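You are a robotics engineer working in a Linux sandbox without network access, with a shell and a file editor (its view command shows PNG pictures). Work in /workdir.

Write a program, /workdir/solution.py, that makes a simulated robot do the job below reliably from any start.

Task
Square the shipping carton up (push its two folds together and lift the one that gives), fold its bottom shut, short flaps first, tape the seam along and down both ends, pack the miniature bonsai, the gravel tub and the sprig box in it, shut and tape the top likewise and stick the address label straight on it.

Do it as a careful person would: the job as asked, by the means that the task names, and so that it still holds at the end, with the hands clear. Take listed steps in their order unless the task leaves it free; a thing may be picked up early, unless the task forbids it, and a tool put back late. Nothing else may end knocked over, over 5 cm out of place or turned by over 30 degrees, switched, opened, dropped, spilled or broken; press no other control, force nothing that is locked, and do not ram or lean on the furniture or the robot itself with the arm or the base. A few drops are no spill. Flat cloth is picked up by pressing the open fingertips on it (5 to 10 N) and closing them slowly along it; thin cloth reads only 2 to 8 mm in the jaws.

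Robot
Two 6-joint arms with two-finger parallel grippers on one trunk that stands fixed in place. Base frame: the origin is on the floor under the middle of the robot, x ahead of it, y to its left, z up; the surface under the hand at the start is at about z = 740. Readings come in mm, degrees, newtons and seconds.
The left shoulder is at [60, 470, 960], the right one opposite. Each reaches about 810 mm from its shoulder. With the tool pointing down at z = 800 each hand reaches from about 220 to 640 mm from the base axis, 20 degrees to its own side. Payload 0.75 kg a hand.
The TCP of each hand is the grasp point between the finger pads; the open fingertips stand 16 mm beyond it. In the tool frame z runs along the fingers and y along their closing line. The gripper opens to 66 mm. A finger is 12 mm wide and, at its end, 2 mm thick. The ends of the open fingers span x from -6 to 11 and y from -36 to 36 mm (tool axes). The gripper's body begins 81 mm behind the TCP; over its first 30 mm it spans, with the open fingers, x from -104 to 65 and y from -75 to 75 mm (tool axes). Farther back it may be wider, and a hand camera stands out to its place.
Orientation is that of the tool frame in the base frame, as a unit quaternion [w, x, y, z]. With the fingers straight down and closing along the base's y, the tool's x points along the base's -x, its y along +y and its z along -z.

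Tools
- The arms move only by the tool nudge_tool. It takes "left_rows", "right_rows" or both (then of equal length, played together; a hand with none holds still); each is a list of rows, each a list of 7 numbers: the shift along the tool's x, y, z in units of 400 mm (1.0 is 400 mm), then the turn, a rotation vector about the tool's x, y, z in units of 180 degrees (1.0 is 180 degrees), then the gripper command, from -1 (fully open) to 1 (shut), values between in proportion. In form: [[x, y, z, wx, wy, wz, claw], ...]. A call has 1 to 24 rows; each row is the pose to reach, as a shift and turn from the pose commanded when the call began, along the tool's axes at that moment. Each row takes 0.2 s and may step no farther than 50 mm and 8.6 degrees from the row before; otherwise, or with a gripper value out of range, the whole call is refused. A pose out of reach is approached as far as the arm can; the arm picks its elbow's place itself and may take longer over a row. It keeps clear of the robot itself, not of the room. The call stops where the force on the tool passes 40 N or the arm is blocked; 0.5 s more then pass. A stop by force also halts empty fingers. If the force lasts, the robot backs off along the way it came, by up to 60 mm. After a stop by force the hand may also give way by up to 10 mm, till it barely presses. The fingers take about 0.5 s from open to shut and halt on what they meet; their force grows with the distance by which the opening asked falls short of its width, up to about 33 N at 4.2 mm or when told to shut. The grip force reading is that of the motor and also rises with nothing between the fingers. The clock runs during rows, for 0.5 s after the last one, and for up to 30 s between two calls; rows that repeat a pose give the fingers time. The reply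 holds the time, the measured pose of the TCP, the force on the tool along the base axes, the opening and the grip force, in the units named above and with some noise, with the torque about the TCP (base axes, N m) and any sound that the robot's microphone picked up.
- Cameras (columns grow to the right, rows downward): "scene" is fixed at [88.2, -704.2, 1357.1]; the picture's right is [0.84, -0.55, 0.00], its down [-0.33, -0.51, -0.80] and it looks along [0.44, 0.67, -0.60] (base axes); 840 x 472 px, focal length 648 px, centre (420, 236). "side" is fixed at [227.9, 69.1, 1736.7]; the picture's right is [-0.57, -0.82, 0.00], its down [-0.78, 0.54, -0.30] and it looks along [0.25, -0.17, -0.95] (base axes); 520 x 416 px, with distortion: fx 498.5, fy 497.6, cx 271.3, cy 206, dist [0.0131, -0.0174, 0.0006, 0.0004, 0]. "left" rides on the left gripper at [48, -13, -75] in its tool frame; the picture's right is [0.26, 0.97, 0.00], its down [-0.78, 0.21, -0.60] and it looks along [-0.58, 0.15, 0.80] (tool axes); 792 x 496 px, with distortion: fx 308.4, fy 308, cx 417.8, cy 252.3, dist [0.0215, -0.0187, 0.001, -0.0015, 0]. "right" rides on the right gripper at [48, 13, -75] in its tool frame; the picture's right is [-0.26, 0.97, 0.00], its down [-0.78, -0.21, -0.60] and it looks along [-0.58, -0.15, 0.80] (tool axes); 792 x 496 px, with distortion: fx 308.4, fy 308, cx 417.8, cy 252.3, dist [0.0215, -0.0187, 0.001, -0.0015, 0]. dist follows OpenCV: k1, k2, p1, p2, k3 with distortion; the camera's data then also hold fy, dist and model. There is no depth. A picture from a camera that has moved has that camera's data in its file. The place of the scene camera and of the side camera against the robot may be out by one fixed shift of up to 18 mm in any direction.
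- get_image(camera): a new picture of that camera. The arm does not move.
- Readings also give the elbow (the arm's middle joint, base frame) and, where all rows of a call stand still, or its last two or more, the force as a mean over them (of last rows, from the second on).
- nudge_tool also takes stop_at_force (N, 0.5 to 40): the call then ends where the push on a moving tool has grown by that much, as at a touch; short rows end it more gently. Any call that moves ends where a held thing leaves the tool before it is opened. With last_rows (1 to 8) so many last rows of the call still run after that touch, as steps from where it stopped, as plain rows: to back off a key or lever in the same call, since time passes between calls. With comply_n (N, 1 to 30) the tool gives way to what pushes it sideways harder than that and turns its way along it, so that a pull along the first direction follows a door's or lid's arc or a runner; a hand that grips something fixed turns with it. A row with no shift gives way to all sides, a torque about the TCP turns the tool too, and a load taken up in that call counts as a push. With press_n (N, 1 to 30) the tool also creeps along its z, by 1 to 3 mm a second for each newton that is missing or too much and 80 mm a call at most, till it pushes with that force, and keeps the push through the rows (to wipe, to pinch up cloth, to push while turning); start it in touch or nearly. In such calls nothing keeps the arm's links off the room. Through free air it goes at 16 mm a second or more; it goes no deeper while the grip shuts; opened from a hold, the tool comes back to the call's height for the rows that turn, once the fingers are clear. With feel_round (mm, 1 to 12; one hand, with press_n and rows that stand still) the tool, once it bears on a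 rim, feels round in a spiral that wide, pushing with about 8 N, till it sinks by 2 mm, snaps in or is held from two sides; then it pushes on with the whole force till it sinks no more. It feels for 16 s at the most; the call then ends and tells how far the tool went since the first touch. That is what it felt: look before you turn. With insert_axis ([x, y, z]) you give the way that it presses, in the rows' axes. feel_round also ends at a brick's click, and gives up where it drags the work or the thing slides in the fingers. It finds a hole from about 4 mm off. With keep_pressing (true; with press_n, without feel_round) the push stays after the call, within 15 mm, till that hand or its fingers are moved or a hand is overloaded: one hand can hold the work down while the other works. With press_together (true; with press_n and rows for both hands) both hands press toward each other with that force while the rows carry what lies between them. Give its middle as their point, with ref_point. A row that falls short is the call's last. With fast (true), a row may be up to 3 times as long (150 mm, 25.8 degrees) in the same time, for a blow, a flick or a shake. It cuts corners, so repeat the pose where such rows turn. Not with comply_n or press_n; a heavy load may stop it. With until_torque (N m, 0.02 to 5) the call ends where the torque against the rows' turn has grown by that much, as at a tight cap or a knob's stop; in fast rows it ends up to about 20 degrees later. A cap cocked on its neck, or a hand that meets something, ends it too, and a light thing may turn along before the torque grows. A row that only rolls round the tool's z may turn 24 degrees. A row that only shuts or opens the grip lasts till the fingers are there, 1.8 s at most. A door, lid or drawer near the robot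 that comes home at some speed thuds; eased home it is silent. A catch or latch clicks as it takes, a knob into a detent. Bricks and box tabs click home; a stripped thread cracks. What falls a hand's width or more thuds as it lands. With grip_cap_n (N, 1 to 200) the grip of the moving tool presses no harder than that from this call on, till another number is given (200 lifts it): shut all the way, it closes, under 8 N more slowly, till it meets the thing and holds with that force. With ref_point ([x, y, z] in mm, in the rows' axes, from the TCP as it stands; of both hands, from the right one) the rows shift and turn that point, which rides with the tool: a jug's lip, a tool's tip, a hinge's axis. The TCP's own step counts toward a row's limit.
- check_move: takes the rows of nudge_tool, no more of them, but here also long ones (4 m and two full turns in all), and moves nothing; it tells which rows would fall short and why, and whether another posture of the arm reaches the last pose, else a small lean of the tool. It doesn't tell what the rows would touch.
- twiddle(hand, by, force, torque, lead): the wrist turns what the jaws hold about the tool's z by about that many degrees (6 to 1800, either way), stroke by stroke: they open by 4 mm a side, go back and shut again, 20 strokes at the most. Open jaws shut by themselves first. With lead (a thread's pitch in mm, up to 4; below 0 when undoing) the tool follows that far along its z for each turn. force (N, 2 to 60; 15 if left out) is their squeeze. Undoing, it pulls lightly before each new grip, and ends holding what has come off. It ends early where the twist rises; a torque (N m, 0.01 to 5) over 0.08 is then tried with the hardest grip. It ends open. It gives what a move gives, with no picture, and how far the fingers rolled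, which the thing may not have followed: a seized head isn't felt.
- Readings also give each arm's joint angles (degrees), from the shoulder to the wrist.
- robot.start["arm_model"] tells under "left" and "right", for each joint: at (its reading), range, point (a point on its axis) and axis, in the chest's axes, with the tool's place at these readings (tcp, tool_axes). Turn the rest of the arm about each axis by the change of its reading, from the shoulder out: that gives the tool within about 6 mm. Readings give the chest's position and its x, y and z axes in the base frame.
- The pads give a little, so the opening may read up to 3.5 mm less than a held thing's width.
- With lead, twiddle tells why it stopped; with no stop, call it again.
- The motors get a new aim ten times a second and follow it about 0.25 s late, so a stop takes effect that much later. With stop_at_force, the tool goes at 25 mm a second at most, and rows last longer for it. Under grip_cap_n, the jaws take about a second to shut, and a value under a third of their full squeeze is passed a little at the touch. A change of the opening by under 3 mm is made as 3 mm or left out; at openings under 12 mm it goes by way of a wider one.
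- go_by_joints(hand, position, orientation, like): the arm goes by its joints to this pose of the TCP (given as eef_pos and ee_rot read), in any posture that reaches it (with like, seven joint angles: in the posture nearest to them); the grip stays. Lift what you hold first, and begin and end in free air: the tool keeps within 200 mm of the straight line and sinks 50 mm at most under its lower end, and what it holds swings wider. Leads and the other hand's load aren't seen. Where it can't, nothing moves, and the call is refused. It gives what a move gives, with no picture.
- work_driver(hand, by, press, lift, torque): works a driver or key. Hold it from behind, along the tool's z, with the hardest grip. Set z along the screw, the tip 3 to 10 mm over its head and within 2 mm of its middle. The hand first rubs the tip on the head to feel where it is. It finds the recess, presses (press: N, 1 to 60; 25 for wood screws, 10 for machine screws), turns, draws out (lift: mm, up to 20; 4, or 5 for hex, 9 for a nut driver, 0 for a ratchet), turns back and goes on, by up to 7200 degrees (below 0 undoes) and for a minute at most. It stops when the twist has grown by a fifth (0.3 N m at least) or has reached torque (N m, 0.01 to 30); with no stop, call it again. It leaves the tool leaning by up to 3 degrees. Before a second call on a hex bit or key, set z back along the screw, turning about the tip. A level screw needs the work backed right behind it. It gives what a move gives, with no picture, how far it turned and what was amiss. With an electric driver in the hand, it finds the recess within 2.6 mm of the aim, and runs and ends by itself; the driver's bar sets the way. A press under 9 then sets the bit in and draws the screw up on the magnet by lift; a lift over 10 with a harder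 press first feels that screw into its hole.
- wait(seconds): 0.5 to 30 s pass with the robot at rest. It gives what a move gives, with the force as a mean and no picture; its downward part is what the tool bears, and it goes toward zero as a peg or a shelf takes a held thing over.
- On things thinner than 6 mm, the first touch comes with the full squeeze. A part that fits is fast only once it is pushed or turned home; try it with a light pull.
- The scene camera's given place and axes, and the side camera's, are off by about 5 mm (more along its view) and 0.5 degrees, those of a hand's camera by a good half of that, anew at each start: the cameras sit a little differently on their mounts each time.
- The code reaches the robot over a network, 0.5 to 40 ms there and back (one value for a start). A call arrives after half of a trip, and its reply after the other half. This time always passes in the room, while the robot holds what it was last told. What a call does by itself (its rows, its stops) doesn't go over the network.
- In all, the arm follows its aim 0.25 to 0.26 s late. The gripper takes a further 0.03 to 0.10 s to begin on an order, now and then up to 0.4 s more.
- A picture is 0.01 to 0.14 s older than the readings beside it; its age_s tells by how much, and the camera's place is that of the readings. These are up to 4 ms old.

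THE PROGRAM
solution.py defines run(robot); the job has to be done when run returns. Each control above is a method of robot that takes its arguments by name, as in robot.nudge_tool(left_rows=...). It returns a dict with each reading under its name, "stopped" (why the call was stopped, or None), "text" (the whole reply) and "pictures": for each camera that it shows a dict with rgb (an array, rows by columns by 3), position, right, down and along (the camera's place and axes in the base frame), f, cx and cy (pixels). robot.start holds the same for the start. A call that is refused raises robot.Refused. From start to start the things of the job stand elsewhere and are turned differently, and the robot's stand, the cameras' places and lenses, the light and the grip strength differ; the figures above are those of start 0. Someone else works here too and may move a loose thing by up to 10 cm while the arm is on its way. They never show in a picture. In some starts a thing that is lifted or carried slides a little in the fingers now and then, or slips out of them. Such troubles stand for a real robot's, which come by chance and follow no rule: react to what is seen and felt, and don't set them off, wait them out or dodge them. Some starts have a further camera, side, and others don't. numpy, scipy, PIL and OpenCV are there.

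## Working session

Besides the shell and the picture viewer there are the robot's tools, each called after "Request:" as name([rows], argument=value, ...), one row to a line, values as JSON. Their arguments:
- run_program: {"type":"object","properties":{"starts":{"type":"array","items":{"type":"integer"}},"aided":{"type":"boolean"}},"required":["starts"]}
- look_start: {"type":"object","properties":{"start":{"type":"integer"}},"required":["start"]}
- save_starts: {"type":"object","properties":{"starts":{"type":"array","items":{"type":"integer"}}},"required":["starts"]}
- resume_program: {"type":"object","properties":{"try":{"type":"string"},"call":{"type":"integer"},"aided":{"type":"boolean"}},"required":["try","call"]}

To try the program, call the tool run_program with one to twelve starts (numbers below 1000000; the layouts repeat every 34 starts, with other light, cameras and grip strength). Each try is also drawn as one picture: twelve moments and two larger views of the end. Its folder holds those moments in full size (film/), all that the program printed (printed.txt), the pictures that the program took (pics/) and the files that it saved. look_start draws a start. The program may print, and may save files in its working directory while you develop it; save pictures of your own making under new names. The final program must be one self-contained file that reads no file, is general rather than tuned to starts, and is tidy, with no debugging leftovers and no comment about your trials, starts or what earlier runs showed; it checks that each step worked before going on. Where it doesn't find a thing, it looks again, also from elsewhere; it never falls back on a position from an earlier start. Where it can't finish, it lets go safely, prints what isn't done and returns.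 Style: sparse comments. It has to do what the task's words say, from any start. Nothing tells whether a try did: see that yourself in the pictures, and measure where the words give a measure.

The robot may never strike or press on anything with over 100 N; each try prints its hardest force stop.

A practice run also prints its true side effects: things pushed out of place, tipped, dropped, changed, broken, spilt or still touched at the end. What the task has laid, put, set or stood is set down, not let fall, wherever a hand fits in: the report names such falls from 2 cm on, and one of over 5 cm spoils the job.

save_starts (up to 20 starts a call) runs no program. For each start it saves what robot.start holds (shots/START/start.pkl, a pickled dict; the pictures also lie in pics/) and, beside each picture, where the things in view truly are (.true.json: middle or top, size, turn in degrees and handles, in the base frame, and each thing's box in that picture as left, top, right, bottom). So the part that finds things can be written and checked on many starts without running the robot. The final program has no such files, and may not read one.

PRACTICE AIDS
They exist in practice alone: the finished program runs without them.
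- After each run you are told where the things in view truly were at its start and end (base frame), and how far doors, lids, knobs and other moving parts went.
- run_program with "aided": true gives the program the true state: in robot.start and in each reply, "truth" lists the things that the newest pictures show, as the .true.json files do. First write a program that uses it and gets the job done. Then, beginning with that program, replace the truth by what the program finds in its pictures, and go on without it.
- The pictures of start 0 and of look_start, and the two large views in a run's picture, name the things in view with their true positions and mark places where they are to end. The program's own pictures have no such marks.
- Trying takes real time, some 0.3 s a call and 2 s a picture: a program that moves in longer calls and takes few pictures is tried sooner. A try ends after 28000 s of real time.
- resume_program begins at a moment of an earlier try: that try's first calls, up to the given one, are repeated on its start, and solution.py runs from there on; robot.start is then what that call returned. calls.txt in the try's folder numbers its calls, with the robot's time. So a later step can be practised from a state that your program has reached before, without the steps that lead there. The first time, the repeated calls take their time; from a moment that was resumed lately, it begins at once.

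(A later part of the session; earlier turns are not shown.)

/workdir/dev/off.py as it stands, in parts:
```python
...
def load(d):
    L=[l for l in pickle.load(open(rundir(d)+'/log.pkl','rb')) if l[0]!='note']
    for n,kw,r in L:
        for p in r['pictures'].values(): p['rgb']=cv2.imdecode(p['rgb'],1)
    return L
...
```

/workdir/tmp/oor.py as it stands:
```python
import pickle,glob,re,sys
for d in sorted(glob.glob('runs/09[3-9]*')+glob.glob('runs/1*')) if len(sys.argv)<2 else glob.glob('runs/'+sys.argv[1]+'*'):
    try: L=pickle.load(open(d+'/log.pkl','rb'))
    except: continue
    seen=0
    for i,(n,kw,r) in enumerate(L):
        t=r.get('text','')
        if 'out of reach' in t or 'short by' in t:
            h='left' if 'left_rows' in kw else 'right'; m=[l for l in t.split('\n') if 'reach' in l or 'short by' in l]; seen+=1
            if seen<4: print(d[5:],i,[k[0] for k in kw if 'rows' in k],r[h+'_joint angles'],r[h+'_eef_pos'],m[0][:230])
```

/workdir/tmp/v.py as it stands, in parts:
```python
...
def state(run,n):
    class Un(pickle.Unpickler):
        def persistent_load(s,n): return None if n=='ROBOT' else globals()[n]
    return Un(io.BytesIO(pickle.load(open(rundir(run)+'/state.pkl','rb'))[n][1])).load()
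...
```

View /workdir/runs/119_start69/film.png

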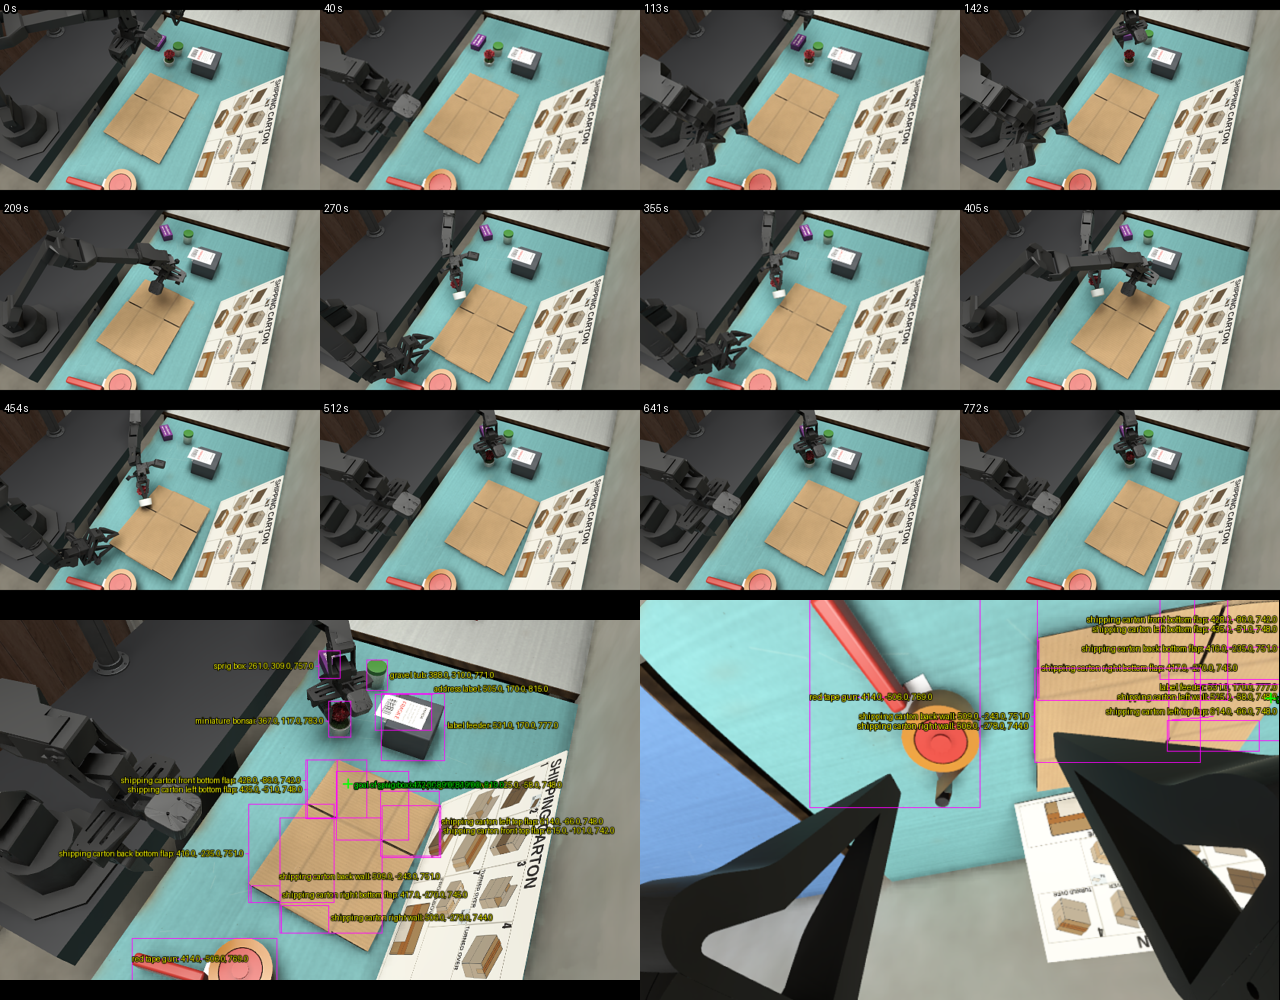

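```bash
cd /workdir && sed -n 86,100p runs/119_start69/calls.txt | cut -c1-260; cat src/d_find.py
```

```text
86 142.2 s get_image
87 142.2 s get_image
88 143.1 s nudge_tool
89 144.4 s nudge_tool
90 146.2 s nudge_tool
91 147.9 s nudge_tool
92 150.1 s nudge_tool
93 152.4 s nudge_tool
94 153.2 s nudge_tool
95 154.7 s nudge_tool
96 155.4 s nudge_tool
97 156.6 s nudge_tool
98 157.9 s nudge_tool
99 158.7 s nudge_tool
100 160.8 s nudge_tool

#: Finding things
def calibrate(rig,views,carton,reaches=(70,40,20,10,5,4)):
    """Learns the joints' offsets and the cameras' errors from many views of the flat carton."""
    share={'scene':slice(3,9),'left':slice(9,27),'right':slice(27,45)}; guess=np.r_[carton.x,carton.y,carton.head,np.zeros(42)]
    spread=[40,40,10,12,12,12,.5,.5,.5,*[.7,.25,.25,3,2,3,2.5,2.5,2,.25,.25,.25,3,3,1.5,.2,.2,.01]*2]
    x=np.r_[guess[:3],rig.scene_error,rig['left'].error,rig['right'].error]
    def state(x):
        for view in views: view.place(x[share[view.name]])
        return carton.but(x=x[0],y=x[1],head=x[2])
    for reach in reaches:
        parts=state(x).parts(); seen=[edges(view,parts,reach,9.) for view in views]
        def errors(x):
            points=corners(state(x).parts())
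            return np.concatenate([((view.pixels(weights@points)-uv)*normal).sum(1) for view,(weights,uv,normal,_) in zip(views,seen)])
        x,left,_=solve(errors,x,guess,spread,max(1.2,reach/3))
    rig.scene_error=x[share['scene']]
    for hand,arm in rig.arms.items(): arm.error=x[share[hand]]; arm.goal=None
    return state(x),(np.abs(left)<1.5).sum()/sum(s[3] for s in seen)
def disc(x,y,z,r): return np.array([p for p in patch(x-r,x+r,y-r,y+r,z,7) if np.hypot(p[0]-x,p[1]-y)<=r])

class Thing:
    """How a thing looks: its parts, coloured marks to search for, the headings to try and its bounds."""
    def __init__(self,parts,marks,heads,*bounds): self.parts,self.marks,self.heads,self.bounds=parts,marks,heads,bounds

THINGS={
 'leaflet':Thing([('white',slab(np.array([-211,-96,0.]),*np.array([[422,0,0],[0,145.5,265],[0,2,0]])))],
    [('white',np.array([(x,145*t-96,265*t) for x in range(-200,201,20) for t in(.02,.3,.6,.95)])),('table',patch(-200,200,-112,-112,0,20))],range(-130,-49,5),((-212,-97,0),(212,97,90)),((-212,-49,0),(212,97,180)),((-212,0,0),(212,97,267))),
 'tape gun':Thing([('red',bar(-152.5,-23.6,-16.8,29,10.7,15,5)),('card',drum(37.2,10.1,4.5,53.5,54.1,n=36)),('red',drum(37.2,10.1,53.5,55.2,36,n=36))],
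    [('red',patch(-148,-28,-24,-10,42,7)),('red',disc(36,10,54,28))],range(-180,180,6),((-154,-30,0),(0,-5,45)),((-20,-25,0),(93,42,56)),((2,-50,0),(70,65,56)),((70,-63,0),(156,0,58))),
 'overturned gun':Thing(placed([('red',bar(-152.5,-23.6,16.8,26,10.7,15,5)),('card',drum(37.2,-10.1,2,51,54.1,n=36)),('solid',np.array([[(x,y,z) for x,y in((-40,-18),(72,-19),(147,52),(147,57),(-40,42))] for z in(53,55)],float))],0,ry(-2.7)),
    [('red',patch(-148,-45,10,24,39,6)),('card',np.c_[37+45*cos(np.arange(205,340,5)),-10+45*sin(np.arange(205,340,5)),np.full(27,50)]),('solid',patch(-30,90,10,38,54,14))],range(-180,180,6),((-154,5,0),(0,30,45)),((-40,-65,0),(156,63,58))),
 'label':Thing([('white',brick((-38.3,-58,75.4),(38.3,58,75.9))),('',brick((-60,-33,0),(60,85,74)))],
    [('white',patch(-35,35,-54,54,75)),('solid',patch(-50,50,-25,75,36,20)),('dark',np.vstack([patch(x,x,-20,75,72,5) for x in(-50,50)]))],range(-140,-39,5),((-60,-33,0),(60,85,77)),((-39,-58,68),(39,0,77))),
 'sprig box':Thing([('purple',brick((-45,-25,0),(45,25,35)))],[('purple',patch(-42,42,-22,22,34,7)),('purple',patch(-42,42,-22,22,12,14))],range(-90,90,10),((-45,-25,0),(45,25,35))),
 'gravel tub':Thing([('green',drum(0,0,52,62,26))],[('green',disc(0,0,60,22)),('solid',disc(0,0,12,15))],[0],((-26,-26,0),(26,26,62))),
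 'bonsai':Thing([('white',drum(0,0,26.3,28.3,27)),('red',drum(0,0,49,65.4,15.4,25.7)),('red',drum(0,0,65.4,81.8,25.7,15.4))],
    [('red',np.vstack([disc(0,0,z,15) for z in(54,72)])),('solid',disc(0,0,12,20))],[0],((-28,-28,0),(28,28,87)))}
def on_edge(turn,height,top):
    """The tape gun as it may come to stand after a fall."""
    R=rx(-90)@rz(turn); p=UP*height-R[:,2]*29; marks=[('red',patch(-148,-40,-17,-17,29,4)),('solid',disc(37,10,29,45)[::2])]
    return Thing(placed(THINGS['tape gun'].parts,p,R),placed(marks,p,R),range(-180,180,6),((-155,-30,0),(155,30,top)))
ON_EDGE={'gun on its roll':on_edge(-20.5,50,160),'gun on its roller':on_edge(186.5,45,115)}
def on_side(name,middle,body,marks):
    """A round item as it lies after a fall, with its top toward +x."""
    parts=placed([*THINGS[name].parts,('solid',body)],np.array([-middle,0,26.5]),ry(90))
    return Thing(parts,marks,range(-180,180,10),((-middle,-27,0),(middle,27,54)))
ON_SIDE={
 'sprig box on its side':Thing([('purple',brick((-45,-17.5,0),(45,17.5,50)))],[('purple',patch(-42,42,-14,14,49,7)),('purple',patch(-42,42,-14,14,18,14))],range(-90,90,10),((-45,-18,0),(45,18,50))),
 'gravel tub on its side':on_side('gravel tub',31,drum(0,0,0,52,25),[('green',np.array([(26,24*sin(a),26+24*cos(a)) for a in range(-70,71,5)])),('solid',patch(-26,10,-16,16,30,7))]),
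 'bonsai on its side':on_side('bonsai',43,drum(0,0,0,26,21,25),[('red',np.vstack([disc(22,0,z,15) for z in(18,36)])),('solid',patch(-38,-18,-15,15,30,5))])}
THINGS.update(**ON_EDGE,**ON_SIDE)
ITEMS=('sprig box','gravel tub','bonsai')
GUNS=('tape gun','overturned gun',*ON_EDGE)
WAYS_UP={'tape gun':GUNS,'leaflet':('leaflet',),'label':('label',),**{item:(item,item+' on its side') for item in ITEMS}}
KIND={name:kind for kind,names in WAYS_UP.items() for name in names}
def known_as(rig,kind): return next((name for name in WAYS_UP[kind] if name in rig.things),None)
def items_out(rig): return list(filter(None,(known_as(rig,item) for item in ITEMS)))
FIRST_SEEN=('leaflet','tape gun','label',*ITEMS)
def spot(place,z=0.): return np.array([place[0],place[1],TABLE+z])
def note(rig,name,place):
    thing=THINGS[name]; head=place[2]*(len(thing.heads)>1); rig.places[name]=rig.places[KIND[name]]=np.array([*place[:2],head]); rig.things[name]=block(spot(place),head,*thing.bounds)
def sighting(rig,views,name,near):
    """The share of a thing's outline that is confirmed at its likeliest place, and that place; no share if it is not found."""
    thing=THINGS[name]; low,high=((220,-760),(940,rig.ground[:,1].max()+55)) if near is None else(near[:2]-130,near[:2]+130)
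    def fitted(guess,spread): return fit(views,lambda x:placed(thing.parts,spot(x),rz(x[2])),guess,spread,(12,6,4),5.)
    taken=[rig.things[other] for other in('leaflet','label',*GUNS*(name not in GUNS)) if other!=name and other in rig.things]
    for _ in range(3):
        guess,votes=search(views,thing.marks,low,high,thing.heads,8 if name=='leaflet' else 5,taken); place,share,doubt=fitted(guess,(10,10,8))
        found=doubt[:2].max()<2.5 and share>(.3 if KIND[name]=='bonsai' and votes>.6 else.45 if votes>(0 if KIND[name]=='sprig box' else.25) else.75)
        if found or votes<.25: break
        taken=[*taken,block(spot(guess),0,((-50,-50,0),(50,50,50)))]
    if near is not None:
        again,confirmed,doubt=fitted(near,(3,3,3))
        if confirmed>(share-.05 if found else.6) and doubt[:2].min()<1.5: place,share,found=again,confirmed,True
        place[2]=near[2]+wrap(place[2]-near[2],180 if KIND[name]=='sprig box' else 360)
    if not found and name in WAYS_UP or KIND[name] in ITEMS and rig.carton and not known_as(rig,KIND[name]): DBG('found' if found else 'not found',name,guess,votes*100,place,share*100,doubt,TRUE(KIND[name]))
    return share*found,place
def locate(rig,views,name,near=None):
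    """Looks for a thing all over the table, or at and round a known place. Tells whether it was found. What fell may lie any way up."""
    views=[view.past(rig.carton) for view in views]; names=WAYS_UP[KIND[name]] if rig.carton and not known_as(rig,KIND[name]) else[name]
    (share,place),name=max(((sighting(rig,views,name,near),name) for name in names),key=lambda option:option[0][0])
    if share: note(rig,name,place)
    return share>0
def vantages(rig,hand,target,distances,downs=(85,68,50)):
    """Postures, clear of everything, from which a hand's camera sees the target above its fingertips."""
    sight=frame(np.array([-.32,-.1*SIDE[hand],.95]),np.array([0,1.,0])); Q=[]
    for distance,down,head,roll in product(distances,downs,range(0,360,30),range(0,360,30)):
        R=orient(head,down,roll); q=ik(hand,target-R[:,2]*distance-R@sight.T@rig[hand].lens[0],R@sight.T)
        if q is not None and (q>Q_LOW+12).all() and (q<Q_HIGH-12).all() and q[4]>22 and q[2]>36: Q.append(q)
    return np.array(Q)[rig.clearance(hand,np.array(Q),66)>40] if Q else np.zeros((0,6))
def effort(Q,q): return norm((Q-q)*[2,2,1.5,1,1,.6],axis=-1)
def look_from(rig,hand,q): rig.travel(hand,fk(hand,q),66); return rig.look(hand)
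def look_at(rig,hand,target,others=(),distances=(260,340),downs=(85,68,50)):
    """A hand camera's view of the target, from another side than the other views."""
    Q=vantages(rig,hand,target,distances,downs)
    if not len(Q): return []
    p,R=chains(hand,Q)[2:]; rays=unit(p+R@rig[hand].lens[0]-target); apart=np.min([np.full(len(Q),.7),*(norm(rays-unit(view.p-target),axis=1) for view in others)],0)
    return look_from(rig,hand,Q[(300*apart-effort(Q,rig[hand].q)+60*rays[:,2]).argmax()])
def rest(rig,hand): rig.travel(hand,(np.array([330,-420.*SIDE[hand],1030]),orient(0,80)))
def find(rig,name,hands=HANDS):
    """Looks for a thing where it was, then from other sides and over the rest of the table."""
    near=rig.places.get(name); views=[]
    for k,target in enumerate([near]*2*(near is not None)+[(330,220),(530,200),(400,400),(420,-50),(620,-150),(480,-480),(650,-560)][::-1 if name in GUNS else 1]):
        hand='left' if target[1]>-60 and 'left' in hands else hands[-1]; views=views[-3:]+look_at(rig,hand,spot(target,30),views[-1:])
        if(k or name in rig.things) and locate(rig,views+rig.look('scene'),name,near if k<2 else None): return rig.places[name]
    raise Trouble(f'the {name} was not found')
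def expect(rig,carton): rig.carton=carton; rig.things['carton']=carton.block()
def track(rig,hands=HANDS,loose=(),place=25,shear=3):
    """Fits the carton to new pictures. If doubt is left, the given hands look from elsewhere."""
    guess=rig.carton; views=rig.look('scene',*HANDS); hands=[hand for hand in hands if not rig[hand].held]
    for attempt in range(5):
        state,share,doubt=guess.matched(views,loose,place,shear)
        if share<.7: state,share,doubt=max((state,share,doubt),guess.sought(views,130).matched(views,loose,25,shear),key=lambda result:result[1])
        DBG('track',len(views),state,share*100,doubt,TRUE())
        state=state.settled()
        surprise=hands and attempt<2 and any(abs(getattr(state,name)-getattr(guess,name))>9 for name in loose)
        if share>.6 and not surprise and doubt<(3.5 if not hands else 1.2 if attempt<3 else 2): expect(rig,state); return state
        if not hands: break
        if share>.6: rig.things['carton']=state.block()
        views=views+look_at(rig,hands[attempt%len(hands)],rig.things['carton'][0],views,(280,360))
    raise Trouble('the carton does not look as it should')
def review(rig):
    """Finds out afresh in what state the carton is, trying each that a failed step may have left."""
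    last=rig.carton; views=rig.look('scene'); bodies=[last]
    for hand in HANDS*2: views+=look_at(rig,hand,rig.things['carton'][0],views,(330,420)); rest(rig,hand)
    if last.closed_below: pass
    elif rig.turning: bodies.append(Carton(last.x,last.y,last.head-25,closed_below=True))
    elif last.left<10: bodies+=[Carton(last.x,last.y,last.head,*state) for state in((3,True),(22,True),(45,True),(45,False),(75,False),(110,False))]
    states=[guess.matched(views,shear=8)[0] for guess in(last,*(body.sought(views,200) for body in bodies))]
    state=max(states,key=lambda state:state.support(views)+15*(state is states[0])); state,share,_=state.matched(views,FLAPS[::-1]*(not state.lying)); DBG('review',state,share*100,TRUE())
    if share<.6: raise Trouble('the carton is not in a state that is known')
    expect(rig,state.settled())
def front_edge(views):
    """The table's near edge as the coefficients of x over y."""
    X,Y=np.meshgrid(np.arange(170,420,4.),np.arange(-400,451,20.)); points=np.dstack([X,Y,X*0+TABLE]); votes=0
    for view in views:
        colours=view.sample(view.colours,view.pixels(points)); votes=votes+view.shows(points)*(2*colour_is('table',colours)+colour_is('card',colours)-1)
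    rise=cv2.filter2D(np.clip(votes,-1,1),-1,np.r_[-np.ones(8),0,np.ones(8)][None]); rows=rise.max(1)>10; x,y=X[0,rise.argmax(1)][rows],Y[rows,0]
    if len(x)<5: raise Trouble("the table's edge was not seen")
    lines=[(slope,np.median(x-slope*y)) for slope in np.arange(-.3,.3,.01)]
    return np.array(min(lines,key=lambda line:np.median(np.abs(np.polyval(line,y)-x))))
def safe_ground(views):
    """Points on the left half of the table that lie well within its edges."""
    X,Y=np.meshgrid(np.arange(180,640,10.),np.arange(-100,600,10.)); points=np.dstack([X,Y,X*0+TABLE])
    votes,known=np.sum([view.votes('table',points) for view in views],0); seen=cv2.morphologyEx(np.uint8(votes>.2-.4*known),cv2.MORPH_OPEN,np.ones((3,3)))
    border=max(cv2.findContours(seen,cv2.RETR_EXTERNAL,cv2.CHAIN_APPROX_SIMPLE)[0],key=cv2.contourArea)
    return points[(cv2.erode(cv2.fillConvexPoly(seen*0,cv2.convexHull(border),1),np.ones((9,9)))>0)&(X>255)&(X<560)&(Y<480)]
def survey(rig):
    """Calibrates the arms on the flat carton and finds everything else."""
    views=rig.look('scene',*HANDS); flat=Carton(0,0,0,2,True)
    rig.things={'unseen':block(UP*TABLE,0,((590,-530,0),(850,170,270)),((250,-600,0),(750,600,90)))}
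    for hand in HANDS: rest(rig,hand)
    views+=rig.look('scene'); scene=views[-1]
    for hand in HANDS[::-1]:
        views+=look_at(rig,hand,spot((430,-30-100*SIDE[hand])),distances=(400,460))
        (flat.x,flat.y,flat.head),votes=search(views,flat.marks(),(280,-340),(640,120),range(-130,-29,5),8); rest(rig,hand)
        if votes>.5: break
    if votes<.3: raise Trouble('the flat carton was not found')
    views=[scene]
    for hand in HANDS:
        Q=np.vstack([vantages(rig,hand,flat.at(u,v,10),(250,340)) for u,v in((-30,-70),(-30,70),(75,0),(180,-70),(180,70))]); chosen=[Q[effort(Q,rig[hand].q).argmin()]]
        Q=Q[(np.abs(Q[:,3])<75)&(np.abs(Q[:,5]-chosen[0][5])<130)]
        for _ in range(7): chosen.append(Q[np.min([effort(Q,q) for q in chosen],0).argmax()])
        while chosen: views+=look_from(rig,hand,chosen.pop(effort(np.array(chosen),rig[hand].q).argmin()))
        rest(rig,hand)
    flat,share=calibrate(rig,views,flat); DBG('share',share*100,flat,TRUE())
    if share<.68: raise Trouble('the views of the flat carton do not agree')
    for hand,place in(('right',(480,-480)),('left',(330,200)),('left',(540,200)),('left',(380,380))): views+=look_at(rig,hand,spot(place),distances=(330,400))
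    rig.edge=front_edge(views); rig.ground=safe_ground(views)
    for name in FIRST_SEEN:
        if not locate(rig,views,name): find(rig,name)
    expect(rig,flat); del rig.things['unseen']; DBG(rig.places,rig.edge*[100,1])
```

```bash
cd /workdir && cat tmp/slips.py; python3 - <<'E'
import pickle,numpy as np
L=pickle.load(open('runs/119_start69/log.pkl','rb'))
print(type(L),len(L)); print(L[90] if not isinstance(L,dict) else list(L)[:5])
E
```

```text
exec(open('/workdir/dev/off.py').read())
import glob
for d in sorted(glob.glob('runs/09*')+glob.glob('runs/1*')):
    try: L=pickle.load(open(d+'/log.pkl','rb'))
    except Exception: continue
    if len(L)<300: continue
    took={}
    for k,(n,kw,r) in enumerate(L):
        for h in HANDS:
            if h+'_opening' in r and k and n=='nudge_tool' and kw.get(h+'_rows') and kw[h+'_rows'][-1][6]>.9 and 'grip_cap_n' in kw and r[h+'_opening']>10: took[h]=(k,r['t'],np.array(r[h+'_eef_pos']),r[h+'_opening'],r[h+'_grasp_force'])
        s=r.get('stopped') or ''
        if 'left the tool' in s:
            h='left' if 'left hand' in s else 'right'; k0,t0,p0,o,g=took.get(h,(0,0,np.zeros(3),0,0)); p=np.array(r[h+'_eef_pos']); dist=sum(norm(np.array(b[2][h+'_eef_pos'])-a[2][h+'_eef_pos']) for a,b in zip(L[k0:k],L[k0+1:k+1]) if h+'_eef_pos' in a[2] and h+'_eef_pos' in b[2])
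            after={}
            for _,_,q in L[k+1:k+40]:
                for t in q.get('truth',[]):
                    for nm in('gun','bonsai','tub','sprig'):
                        if nm in t['name'] and nm not in after: after[nm]=t
            before=None
            names=['gun'] if o<30 else ['bonsai','tub','sprig']
            last={}
            for _,_,q in L[:k0]:
                for t in q.get('truth',[]):
                    for nm in names:
                        if nm in t['name']: last[nm]=t
            nm=min(last,key=lambda nm:norm(np.array(last[nm]['centre'][:2])-p0[:2])) if last else '?'
            a=after.get(nm,{})
            print(d[5:],k,nm,'grip %.0f'%g,'dt %.0f path %.0f rise %.0f'%(r['t']-t0,dist,p[2]-p0[2]),p.round(),'->',a.get('centre'),'tilt',a.get('tilt'))
<class 'list'> 417
('nudge_tool', {'left_rows': [[-0.012256236422707234, -0.005426463032178213, -0.008422464358305985, -0.00023453198651873122, -0.0035875254245138566, 0.0002912716110225347, 1.0], [-0.011956997872836477, -0.004322012218528025, -0.010823629002406666, -7.572349665715868e-05, -0.00405721886126249, 0.00020088136821416947, 1.0], [-0.011743177824997427, -0.0035489817099731537, -0.012502375324954552, 3.48437362926418e-05, -0.0043862213806696035, 0.0001376482920307151, 1.0], [-0.011591373589653125, -0.0030079068037810906, -0.013676479930960397, 0.00011194731177861378, -0.00461662916993767, 9.340477162401329e-05, 1.0], [-0.01148406779110999, -0.00262917876339572, -0.014497853038298536, 0.00016577596477209468, -0.004777966451491144, 6.244392300274152e-05, 1.0], [-0.011408443075812055, -0.002364081647858141, -0.015072568681591902, 0.00020338552143251435, -0.0048909279024462494, 4.0776039110763995e-05, 1.0]], 'grip_cap_n': 10}, {'stopped': None, 'text': "t: 146.2\nleft_eef_pos: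 [360.4, 126.2, 770.9]\nleft_ee_rot: [0.003, 0.375, 0.927, -0.001]\nleft_force: [2.1, -1.3, 0.0]\nleft_torque: [0.02, 0.04, -0.01]\nleft_opening: 51.3\nleft_grasp_force: 8.4\nleft_joint angles: [48.9, 36.8, 0.0, 93.6, -0.1, 49.4, 4.7]\nleft_elbow: [208.9, 298.9, 1164.9]\nright_eef_pos: [385.4, -443.7, 1039.4]\nright_ee_rot: [0.074, 0.461, 0.877, 0.115]\nright_force: [-0.2, 0.9, -1.2]\nright_torque: [-0.02, -0.02, 0.0]\nright_opening: 66.1\nright_grasp_force: 0.0\nright_joint angles: [0.0, -14.9, 0.0, 111.4, 8.1, 70.0, 53.6]\nright_elbow: [40.0, -469.9, 1265.1]\nleft joints allow a turn about the tool's z of: [180.0, -170.0]\nchest position: [0.1, -0.0, 959.9]\nchest axes: [[1.0, 0.0, 0.0], [0.0, 1.0, 0.0], [0.0, 0.0, 1.0]]", 't': 146.2, 'left_eef_pos': [360.4, 126.2, 770.9], 'left_ee_rot': [0.003, 0.375, 0.927, -0.001], 'left_force': [2.1, -1.3, 0.0], 'left_torque': [0.02, 0.04, -0.01], 'left_opening': 51.3, 'left_grasp_force': 8.4, 'left_joint angles': [48.9, 36.8, 0.0, 93.6, -0.1, 49.4, 4.7], 'left_elbow': [208.9, 298.9, 1164.9], 'right_eef_pos': [385.4, -443.7, 1039.4], 'right_ee_rot': [0.074, 0.461, 0.877, 0.115], 'right_force': [-0.2, 0.9, -1.2], 'right_torque': [-0.02, -0.02, 0.0], 'right_opening': 66.1, 'right_grasp_force': 0.0, 'right_joint angles': [0.0, -14.9, 0.0, 111.4, 8.1, 70.0, 53.6], 'right_elbow': [40.0, -469.9, 1265.1], "left joints allow a turn about the tool's z of": [180.0, -170.0], 'chest position': [0.1, -0.0, 959.9], 'chest axes': [[1.0, 0.0, 0.0], [0.0, 1.0, 0.0], [0.0, 0.0, 1.0]], 'truth': [{'name': 'shipping carton', 'centre': [423.0, -92.0, 742.0], 'size': [220.0, 111.0, 4.0], 'yaw': -95.0, 'tilt': 0, 'foot_top_z': [740.0, 743.0]}, {'name': 'miniature bonsai', 'centre': [362.0, 124.0, 783.0], 'size': [54.0, 54.0, 86.0], 'yaw': -85.0, 'tilt': 0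, 'foot_top_z': [740.0, 826.0]}, {'name': 'shipping carton inside', 'top': [374.0, -88.0, 818.0], 'size': [208.0, 138.0], 'yaw': -95.0}, {'name': 'gravel tub', 'centre': [388.0, 310.0, 771.0], 'size': [52.0, 52.0, 62.0], 'yaw': 114.0, 'tilt': 0, 'foot_top_z': [740.0, 802.0]}, {'name': 'sprig box', 'centre': [261.0, 309.0, 757.0], 'size': [90.0, 50.0, 35.0], 'yaw': -49.0, 'tilt': 0, 'foot_top_z': [740.0, 775.0]}, {'name': 'address label', 'centre': [505.0, 170.0, 815.0], 'size': [76.0, 114.0, 0.0], 'yaw': -90.0, 'tilt': 0, 'foot_top_z': [814.0, 816.0]}, {'name': 'shipping carton left bottom flap', 'centre': [337.0, -49.0, 748.0], 'handles': [[305.0, -70.0, 749.0]], 'moves': 'turns', 'axis': [-0.09, -1.0, 0.03], 'pivot': [375.0, -52.0, 748.0], 'now': 0.0, 'shut_open': [90.0, 0.0]}, {'name': 'label feeder', 'centre': [531.0, 170.0, 777.0], 'size': [120.0, 118.0, 75.0], 'yaw': -90.0, 'tilt': 0, 'foot_top_z': [740.0, 815.0]}, {'name': 'shipping carton left wall', 'centre': [426.0, -57.0, 748.0], 'moves': 'turns', 'axis': [-1.0, 0.09, 0.0], 'pivot': [419.0, -132.0, 749.0], 'now': 2.0, 'shut_open': [90.0, 0.0]}, {'name': 'shipping carton front bottom flap', 'centre': [330.0, -84.0, 742.0], 'handles': [[303.0, -45.0, 742.0]], 'moves': 'turns', 'axis': [0.09, 1.0, 0.0], 'pivot': [368.0, -87.0, 742.0], 'now': 0.0, 'shut_open': [90.0, 0.0]}, {'name': 'shipping carton left top flap', 'centre': [516.0, -65.0, 748.0], 'handles': [[545.0, -68.0, 748.0]], 'moves': 'turns', 'axis': [0.09, 1.0, -0.03], 'pivot': [478.0, -62.0, 748.0], 'now': 0.0, 'shut_open': [90.0, 0.0]}, {'name': 'shipping carton front top flap', 'centre': [516.0, -100.0, 742.0], 'handles': [[546.0, -103.0, 742.0]], 'moves': 'turns', 'axis': [-0.09, -1.0, 0.0], 'pivot': [478.0, -97.0, 742.0], 'now': 0.0, 'shut_open': [90.0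, 0.0]}, {'name': 'red tape gun', 'centre': [414.0, -506.0, 769.0], 'size': [307.0, 125.0, 58.0], 'yaw': 10.0, 'tilt': 0, 'foot_top_z': [740.0, 798.0], 'handles': [[325.0, -539.0, 769.0]]}, {'name': 'shipping carton right wall', 'centre': [407.0, -277.0, 744.0], 'moves': 'turns', 'axis': [-1.0, 0.09, 0.0], 'pivot': [413.0, -202.0, 743.0], 'now': 2.0, 'shut_open': [90.0, 0.0]}, {'name': 'shipping carton right bottom flap', 'centre': [317.0, -268.0, 744.0], 'handles': [[289.0, -242.0, 744.0]], 'moves': 'turns', 'axis': [0.09, 1.0, -0.03], 'pivot': [355.0, -272.0, 744.0], 'now': -0.0, 'shut_open': [90.0, 0.0]}, {'name': 'shipping carton right top flap', 'centre': [496.0, -284.0, 744.0], 'handles': [[526.0, -287.0, 744.0]], 'moves': 'turns', 'axis': [-0.09, -1.0, 0.03], 'pivot': [458.0, -281.0, 744.0], 'now': -0.0, 'shut_open': [90.0, 0.0]}], 'pictures': {}})
```

```bash
cd /workdir && ls runs/119_start69/pics | head -80 | tr '\n' ' '; cat tmp/v.py; cat dev/*.py | head -5; ls dev
```

```text
000_left.json 000_left.png 000_right.json 000_right.png 000_scene.json 000_scene.png 000_side.json 000_side.png 001_scene.json 001_scene.png 002_left.json 002_left.png 003_right.json 003_right.png 009_scene.json 009_scene.png 011_right.json 011_right.png 015_left.json 015_left.png 018_left.json 018_left.png 020_left.json 020_left.png 022_left.json 022_left.png 025_left.json 025_left.png 027_left.json 027_left.png 030_left.json 030_left.png 032_left.json 032_left.png 036_right.json 036_right.png 040_right.json 040_right.png 043_right.json 043_right.png 047_right.json 047_right.png 049_right.json 049_right.png 053_right.json 053_right.png 056_right.json 056_right.png 060_right.json 060_right.png 064_right.json 064_right.png 066_left.json 066_left.png 068_left.json 068_left.png 070_left.json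 070_left.png 073_left.json 073_left.png 074_scene.json 074_scene.png 089_left.json 089_left.png 090_scene.json 090_scene.png 103_left.json 103_left.png 104_scene.json 104_scene.png 123_scene.json 123_scene.png 125_left.json 125_left.png 128_right.json 128_right.png 132_left.json 132_left.png 135_right.json 135_right.png import sys; sys.path.insert(0,'/workdir/dev'); from off import *
import io
def state(run,n):
    class Un(pickle.Unpickler):
        def persistent_load(s,n): return None if n=='ROBOT' else globals()[n]
    return Un(io.BytesIO(pickle.load(open(rundir(run)+'/state.pkl','rb'))[n][1])).load()
class Run:
    "R=Run(name); R.view(call) -> View (R.rig's arms stand as at that call); R.T(call) -> truth; R.pics = {call: cam}"
    def __init__(s,run):
        s.name=run; s.S=pickle.load(open(rundir(run)+'/state.pkl','rb')); s.rig=state(run,max(s.S)); s.off=s.S[min(s.S)][0]; s.L=pickle.load(open(rundir(run)+'/log.pkl','rb'))
        s.pics={i+s.off:kw['camera'] for i,(n,kw,r) in enumerate(s.L) if n=='get_image'}; s.out=open(rundir(run)+'/out.txt').read().split('\n')
    def reading(s,k): return next(r for n,kw,r in s.L[k-s.off::-1] if 'left_eef_pos' in r)
    def at(s,k):
        for a in s.rig.arms.values(): a.update(s.reading(k))
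        return s.rig
    def view(s,k):
        c=s.pics[k]; p=s.L[k-s.off][2]['pictures'][c]; return View(s.at(k),c,dict(p,rgb=cv2.imdecode(p['rgb'],1)))
    def T(s,k): return names(s.L[k-s.off][2])
    def snap(s,k): return state(s.name,max(n for n,(c,_) in s.S.items() if c<=k))
def pic(v,gain=1): return np.clip(v.rgb*gain,0,255).astype(np.uint8)[...,::-1].copy()
if __name__=='__main__':
    # v.py run cols width calls...   |   v.py run a b
    R=Run(sys.argv[1])
    if len(sys.argv)==4: print(*[f'{k}{c[0]}' for k,c in R.pics.items() if int(sys.argv[2])<=k<=int(sys.argv[3])])
    else: mont([pic(R.view(int(k))) for k in sys.argv[4:]],int(sys.argv[2]),int(sys.argv[3]))
np.set_printoptions(suppress=True,linewidth=170,precision=1)
DQ={7:{'left':[.57,-.08,.19,-1.95,.07,-.21],'right':[-1.09,.26,.15,4.09,-1.73,1.7]},1:{'left':[.08,.22,-.36,-.13,.24,3.56],'right':[-.11,-.09,.37,.55,-.93,.25]}}
def truth(b):
    T={}
    for n,kw,r in b.r.log[::-1]:
aid.py
base.py
cap.py
dry.py
dry2.py
dry3.py
dry_more.py
geo.py
gun.py
hook.py
kin.py
lay.py
off.py
pack.py
rig.py
rig_old.py
shut.py
splay.py
tape.py
turn.py
x_cal.py
x_cap.py
x_dbg.py
x_flip.py
x_fold.py
x_fr.py
x_gun.py
x_gun2.py
x_hull.py
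x_ko.py
x_lab.py
x_long.py
x_over.py
x_pen.py
x_roll.py
x_short.py
x_slip.py
x_splay.py
x_sq.py
x_sq2.py
x_t.py
x_tape.py
x_tape2.py
x_tape3.py
x_tow.py
x_turn.py
x_up.py
```

```bash
cd /workdir && cat > tmp/c.py <<'E'
import sys,pickle,glob,numpy as np
np.set_printoptions(suppress=True,linewidth=170,precision=1)
run,a,b,h=sys.argv[1],int(sys.argv[2]),int(sys.argv[3]),sys.argv[4]; names=sys.argv[5:]
d=glob.glob('runs/'+run+'*')[0]; L=pickle.load(open(d+'/log.pkl','rb')); S=pickle.load(open(d+'/state.pkl','rb')); off=S[min(S)][0]
for k in range(a,b+1):
    n,kw,r=L[k-off]
    T=[(t['name'][-9:],t.get('centre'),t.get('yaw'),t.get('tilt')) for t in r.get('truth',[]) if any(t['name'].endswith(x) for x in names)]
    if n=='get_image': print(k,'img',kw['camera'],*T); continue
    if n=='nudge_tool' and h+'_rows' not in kw: continue
    print(k,n[:5],len(kw.get(h+'_rows',[])),r[h+'_eef_pos'],r[h+'_force'],r[h+'_opening'],(r.get('stopped') or '')[:60],r.get('heard') or '',*T)
E
python3 tmp/c.py 119_start69 86 104 left bonsai; python3 tmp/v.py 119_start69 2 640 85 86 | head
```

```text
86 img left ('re bonsai', [360.0, 124.0, 783.0], -84.0, 0)
87 img scene ('re bonsai', [360.0, 124.0, 783.0], -84.0, 0)
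88 nudge 1 [360.5, 124.9, 832.3] [-0.3, -1.3, 1.7] 65.8   ('re bonsai', [360.0, 124.0, 783.0], -84.0, 0)
89 nudge 4 [360.1, 125.7, 771.4] [-0.3, -1.2, 1.3] 65.8   ('re bonsai', [360.0, 124.0, 783.0], -84.0, 0)
90 nudge 6 [360.4, 126.2, 770.9] [2.1, -1.3, 0.0] 51.3   ('re bonsai', [362.0, 124.0, 783.0], -85.0, 0)
91 nudge 6 [359.8, 126.5, 874.8] [0.5, 0.5, -3.0] 51.3   ('re bonsai', [361.0, 125.0, 887.0], -85.0, 0)
92 nudge 8 [498.9, 308.2, 875.6] [-5.1, 2.6, -1.3] 51.3   ('re bonsai', [501.0, 308.0, 888.0], -56.0, 0)
93 nudge 7 [501.8, 307.4, 784.2] [-3.0, 0.6, 15.3] 45.2   ('re bonsai', [495.0, 308.0, 783.0], -47.0, 0)
94 nudge 1 [502.7, 307.2, 784.2] [-4.6, 0.5, 23.3] 45.2   ('re bonsai', [496.0, 308.0, 783.0], -47.0, 0)
96 nudge 1 [501.9, 307.1, 794.2] [1.9, -0.3, -3.4] 44.7   ('re bonsai', [496.0, 308.0, 793.0], -47.0, 1)
98 nudge 4 [501.8, 307.7, 886.7] [0.0, 0.5, -4.1] 44.7   ('re bonsai', [495.0, 309.0, 886.0], -47.0, 1)
100 nudge 8 [359.6, 126.8, 879.7] [0.4, -1.1, 0.8] 44.7   ('re bonsai', [354.0, 130.0, 878.0], -76.0, 1)
101 nudge 8 [361.0, 124.2, 784.5] [-3.0, 3.3, 17.9] 44.9   ('re bonsai', [356.0, 128.0, 783.0], -76.0, 0)
102 nudge 1 [362.2, 123.3, 784.5] [-5.7, 6.3, 26.6] 44.9   ('re bonsai', [357.0, 127.0, 783.0], -76.0, 0)
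104 img scene ('re bonsai', [357.0, 127.0, 783.0], -76.0, 0)Traceback (most recent call last):
  File "/workdir/tmp/v.py", line 25, in <module>
    else: mont([pic(R.view(int(k))) for k in sys.argv[4:]],int(sys.argv[2]),int(sys.argv[3]))
                    ~~~~~~^^^^^^^^
  File "/workdir/tmp/v.py", line 17, in view
    c=s.pics[k]; p=s.L[k-s.off][2]['pictures'][c]; return View(s.at(k),c,dict(p,rgb=cv2.imdecode(p['rgb'],1)))
      ~~~~~~^^^
KeyError: 85
```

```bash
cd /workdir && python3 tmp/oor.py 119_start90 | cut -c1-400; python3 tmp/c.py 119_start90 112 120 right; ./out 119_start94 '.' 170 | tail -45
```

```text
119_start90 115 ['r'] [50.9, 13.3, 0.0, 127.9, 22.4, 51.9, -137.8] [189.3, -215.9, 817.0] right hand out of reach, approached as far as the arm can: row 1 (row 1: the arm would meet the robot's body; short by 23.0 mm and 1.0 degrees)
112 img scene
113 img left
114 img right
115 nudge 3 [189.3, -215.9, 817.0] [1.1, 2.7, -3.1] 66.0  
117 nudge 4 [190.8, -214.1, 821.1] [1.5, 1.8, -2.1] 66.0  
119 nudge 3 [205.4, -217.4, 877.0] [0.5, 0.0, -2.8] 66.0  
1052 opening 22
1054 grip -42,-18.8,4.2,50,0,0.9
1058 142,12,141,0,0 rol 151,1.3,84 grip -41,-17.2,2.7,48,0.1,-0.1 trim 0,0,0 rips 0 
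1061 142,12,141,0,0 rol 143,-4.2,9.5 grip -42,-16.7,4.5,49,0.1,0 trim 0,0,0 rips 0 
1067 126,12,141,-8,0 rol 122,-1.2,15.1 grip -42,-16,4.5,49,-0.1,-3.1 trim 0,2.6,4.2 rips 1 
1075 126,44,131,-8,0 rol 122,1.8,38 grip -42,-15.9,3.9,48,0,-6.5 trim 0,6.4,3.3 rips 2 
1088 99,78,124,0,0 rol 100,1.5,77 grip -43,-16.7,3.6,48,0.1,-2 trim -2.1,3,4.3 rips 2 
1091 99,69,124,0,-2 rol 103,1.6,65 grip -43,-17.2,3.1,47,0.1,-1.1 trim -2.5,2.5,0 rips 2 
1093 99,69,124,0,-4 rol 102,1.8,65 grip -43,-17.1,3.4,48,0.1,-0.2 trim -3.1,1.5,0 rips 3 
1097 88,69,121,0,-8 rol 89,1.6,65 grip -43,-17.3,4.9,48,0.1,2 trim -4.1,0.6,0 rips 3 
1123 -10,69,91,0,-8 rol -22,0.8,65 grip -42,-19.2,6,48,-0.1,3 trim 0.7,4.4,0 rips 10 
1137 -70,69,67,0,-8 rol -71,0.7,66 grip -42,-19,5.8,48,-0.1,0.1 trim -3.8,1.8,0 rips 12 
1143 -91,69,58,0,-8 rol -91,0.7,67 grip -42,-19.1,5.4,48,-0.1,-0.9 trim -3.3,-0.5,0 rips 13 
1161 -134,44,33,0,0 rol -128,0.1,50 grip -43,-19.9,4.8,47,-0.1,-0.3 trim 1.7,2.9,2.3 rips 14 
1164 -126,44,33,2,0 rol -125,-1.5,42 grip -43,-19.9,5.2,48,-0.1,0.8 trim 0,3.2,3.6 rips 14 
1166 -126,44,33,4,0 rol -125,-1,43 grip -43,-20,5.6,48,-0.1,2.6 trim 0,3.8,3.5 rips 15 
1171 -126,32,32,8,0 rol -124,3.5,31 grip -43,-22,7,47,0,6.3 trim 0,4.3,0.8 rips 16 
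1177 -126,12,32,8,0 rol -125,-3.6,11.2 grip -43,-22,7.3,48,0,7 trim 0,3.8,-1.6 rips 17 
1185 -126,12,56,7,0 rol -131,-14,10.4 grip -42,-20,4.2,51,0,9.3 trim 0,7.1,0 rips 17 snap
1193 track 3 <365,-180,-40.5 s91.1B 90,90,95,90> 97 0.6 |T 373,-185 y-40 t90 kt90 ft90 lt90 lw89 rt90
== 13 put the tape gun back again #1193
1202 gun back 3.5,-0.4,-0.6 |T 531,-583,769 y12 t0
== 14 stick the label on #1202
1202 station <380,-175,-50.0 s90.0B 90,90,90,90> 62 10,10,6.6,10,10,10,10
1211 track 3 <365,-185,-36.5 s90.8B 90,90,90,90> 100 0.6 |T 374,-188 y-36 t90 kt90 ft90 lt90 rt90
Trouble in the step "stick the label on": stopped in row 3 (right hand): the force on the tool passed its limit at 40 N (the readings are from after the stop); the comman
stick_label:1446 within_reach:990 carry_caged:1332 move_both:223 play:204 check:214
1235 review <366,-186,-36.3 s90.7B 95,95,94,89> 93 |T 374,-188 y-36 t90 kt90 ft90 lt90 lw90 rt90
1235 station <380,-175,-50.0 s90.0B 90,90,90,90> 62 10,10,6.6,10,10,10,10
Trouble in the step "stick the label on": stopped in row 15 (right hand): the force on the tool passed its limit at 40 N (the readings are from after the stop); the comma
stick_label:1446 within_reach:990 carry_caged:1331 approach:763 go:758 travel:294 play:204 check:214
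1270 review <366,-186,-36.3 s90.8B 95,95,94,90> 93 |T 374,-188 y-36 t90 kt90 ft90 lt90 lw90 rt90
1270 station <380,-175,-50.0 s90.0B 90,90,90,90> 62 10,10,6.6,10,10,10,10
Trouble in the step "stick the label on": stopped in row 1 (right hand): the force on the tool passed its limit at 43 N (the readings are from after the stop); the comman
stick_label:1446 within_reach:990 carry_caged:1331 approach:764 settle:235 play:204 check:214
1305 review <365,-186,-36.3 s90.7B 95,95,90,90> 96 |T 374,-188 y-36 t90 kt90 ft90 lt90 lw90 rt90
1305 station <380,-175,-50.0 s90.0B 90,90,90,90> 62 10,10,6.6,10,10,10,10
Trouble in the step "stick the label on": stopped in row 15 (right hand): the force on the tool passed its limit at 40 N (the readings are from after the stop); the comma
stick_label:1446 within_reach:990 carry_caged:1331 approach:763 go:758 travel:294 play:204 check:214
1340 review <365,-186,-36.3 s90.7B 95,95,94,89> 94 |T 374,-188 y-36 t90 kt90 ft90 lt90 lw90 rt90
1340 station <380,-175,-50.0 s90.0B 90,90,90,90> 62 10,10,6.6,10,10,10,10
Trouble in the step "stick the label on": stopped in row 15 (right hand): the force on the tool passed its limit at 40 N (the readings are from after the stop); the comma
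stick_label:1446 within_reach:990 carry_caged:1331 approach:763 go:758 travel:294 play:204 check:214
Not done: stick the label on
end 1361 1728.2
```

```bash
cd /workdir && python3 tmp/c.py 119_start94 1202 1214 right gun | cut -c1-200; python3 tmp/c.py 119_start94 1236 1243 right | cut -c1-200;  python3 tmp/v.py 119_start94 1200 1290; python3 tmp/v.py 119_start94 2 640 1209 1210 1211 1202
```

```text
1202 img scene (' tape gun', [531.0, -583.0, 769.0], 12.0, 0)
1203 nudge 24 [340.7, -421.8, 1034.4] [0.7, -0.5, -2.1] 45.6  
1207 nudge 15 [421.1, -344.3, 789.3] [-8.3, 1.0, 23.7] 55.8  
1208 nudge 1 [422.6, -344.5, 789.7] [-9.4, 2.2, 36.2] 55.8  
1209 img scene
1210 img left
1211 img right (' tape gun', [531.0, -583.0, 769.0], 12.0, 0)
1212 nudge 18 [425.2, -343.2, 789.5] [0.9, 0.7, 1.6] 55.8 stopped in row 3 (right hand): the force on the tool passed   (' tape gun', [531.0, -583.0, 769.0], 12.0, 0)
1214 nudge 4 [425.3, -343.2, 790.7] [1.3, 1.8, -2.9] 55.8   (' tape gun', [531.0, -583.0, 769.0], 12.0, 0)
1236 nudge 1 [339.1, -421.4, 1034.3] [1.2, 1.1, 0.6] 65.7  
1238 go_by 0 [339.0, -421.4, 1034.3] [1.3, 0.9, -0.3] 65.7  
1239 go_by 0 [339.0, -421.4, 1034.3] [1.0, -0.1, 0.3] 65.7  
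1240 go_by 0 [339.0, -421.4, 1034.3] [1.3, 0.5, 0.2] 65.7  
1243 go_by 0 [338.9, -421.4, 1034.3] [1.0, -0.2, 0.1] 65.7  
1201r 1202s 1209s 1210l 1211r 1223s 1225l 1228r 1231l 1234r 1258s 1260l 1263r 1266l 1269r
```

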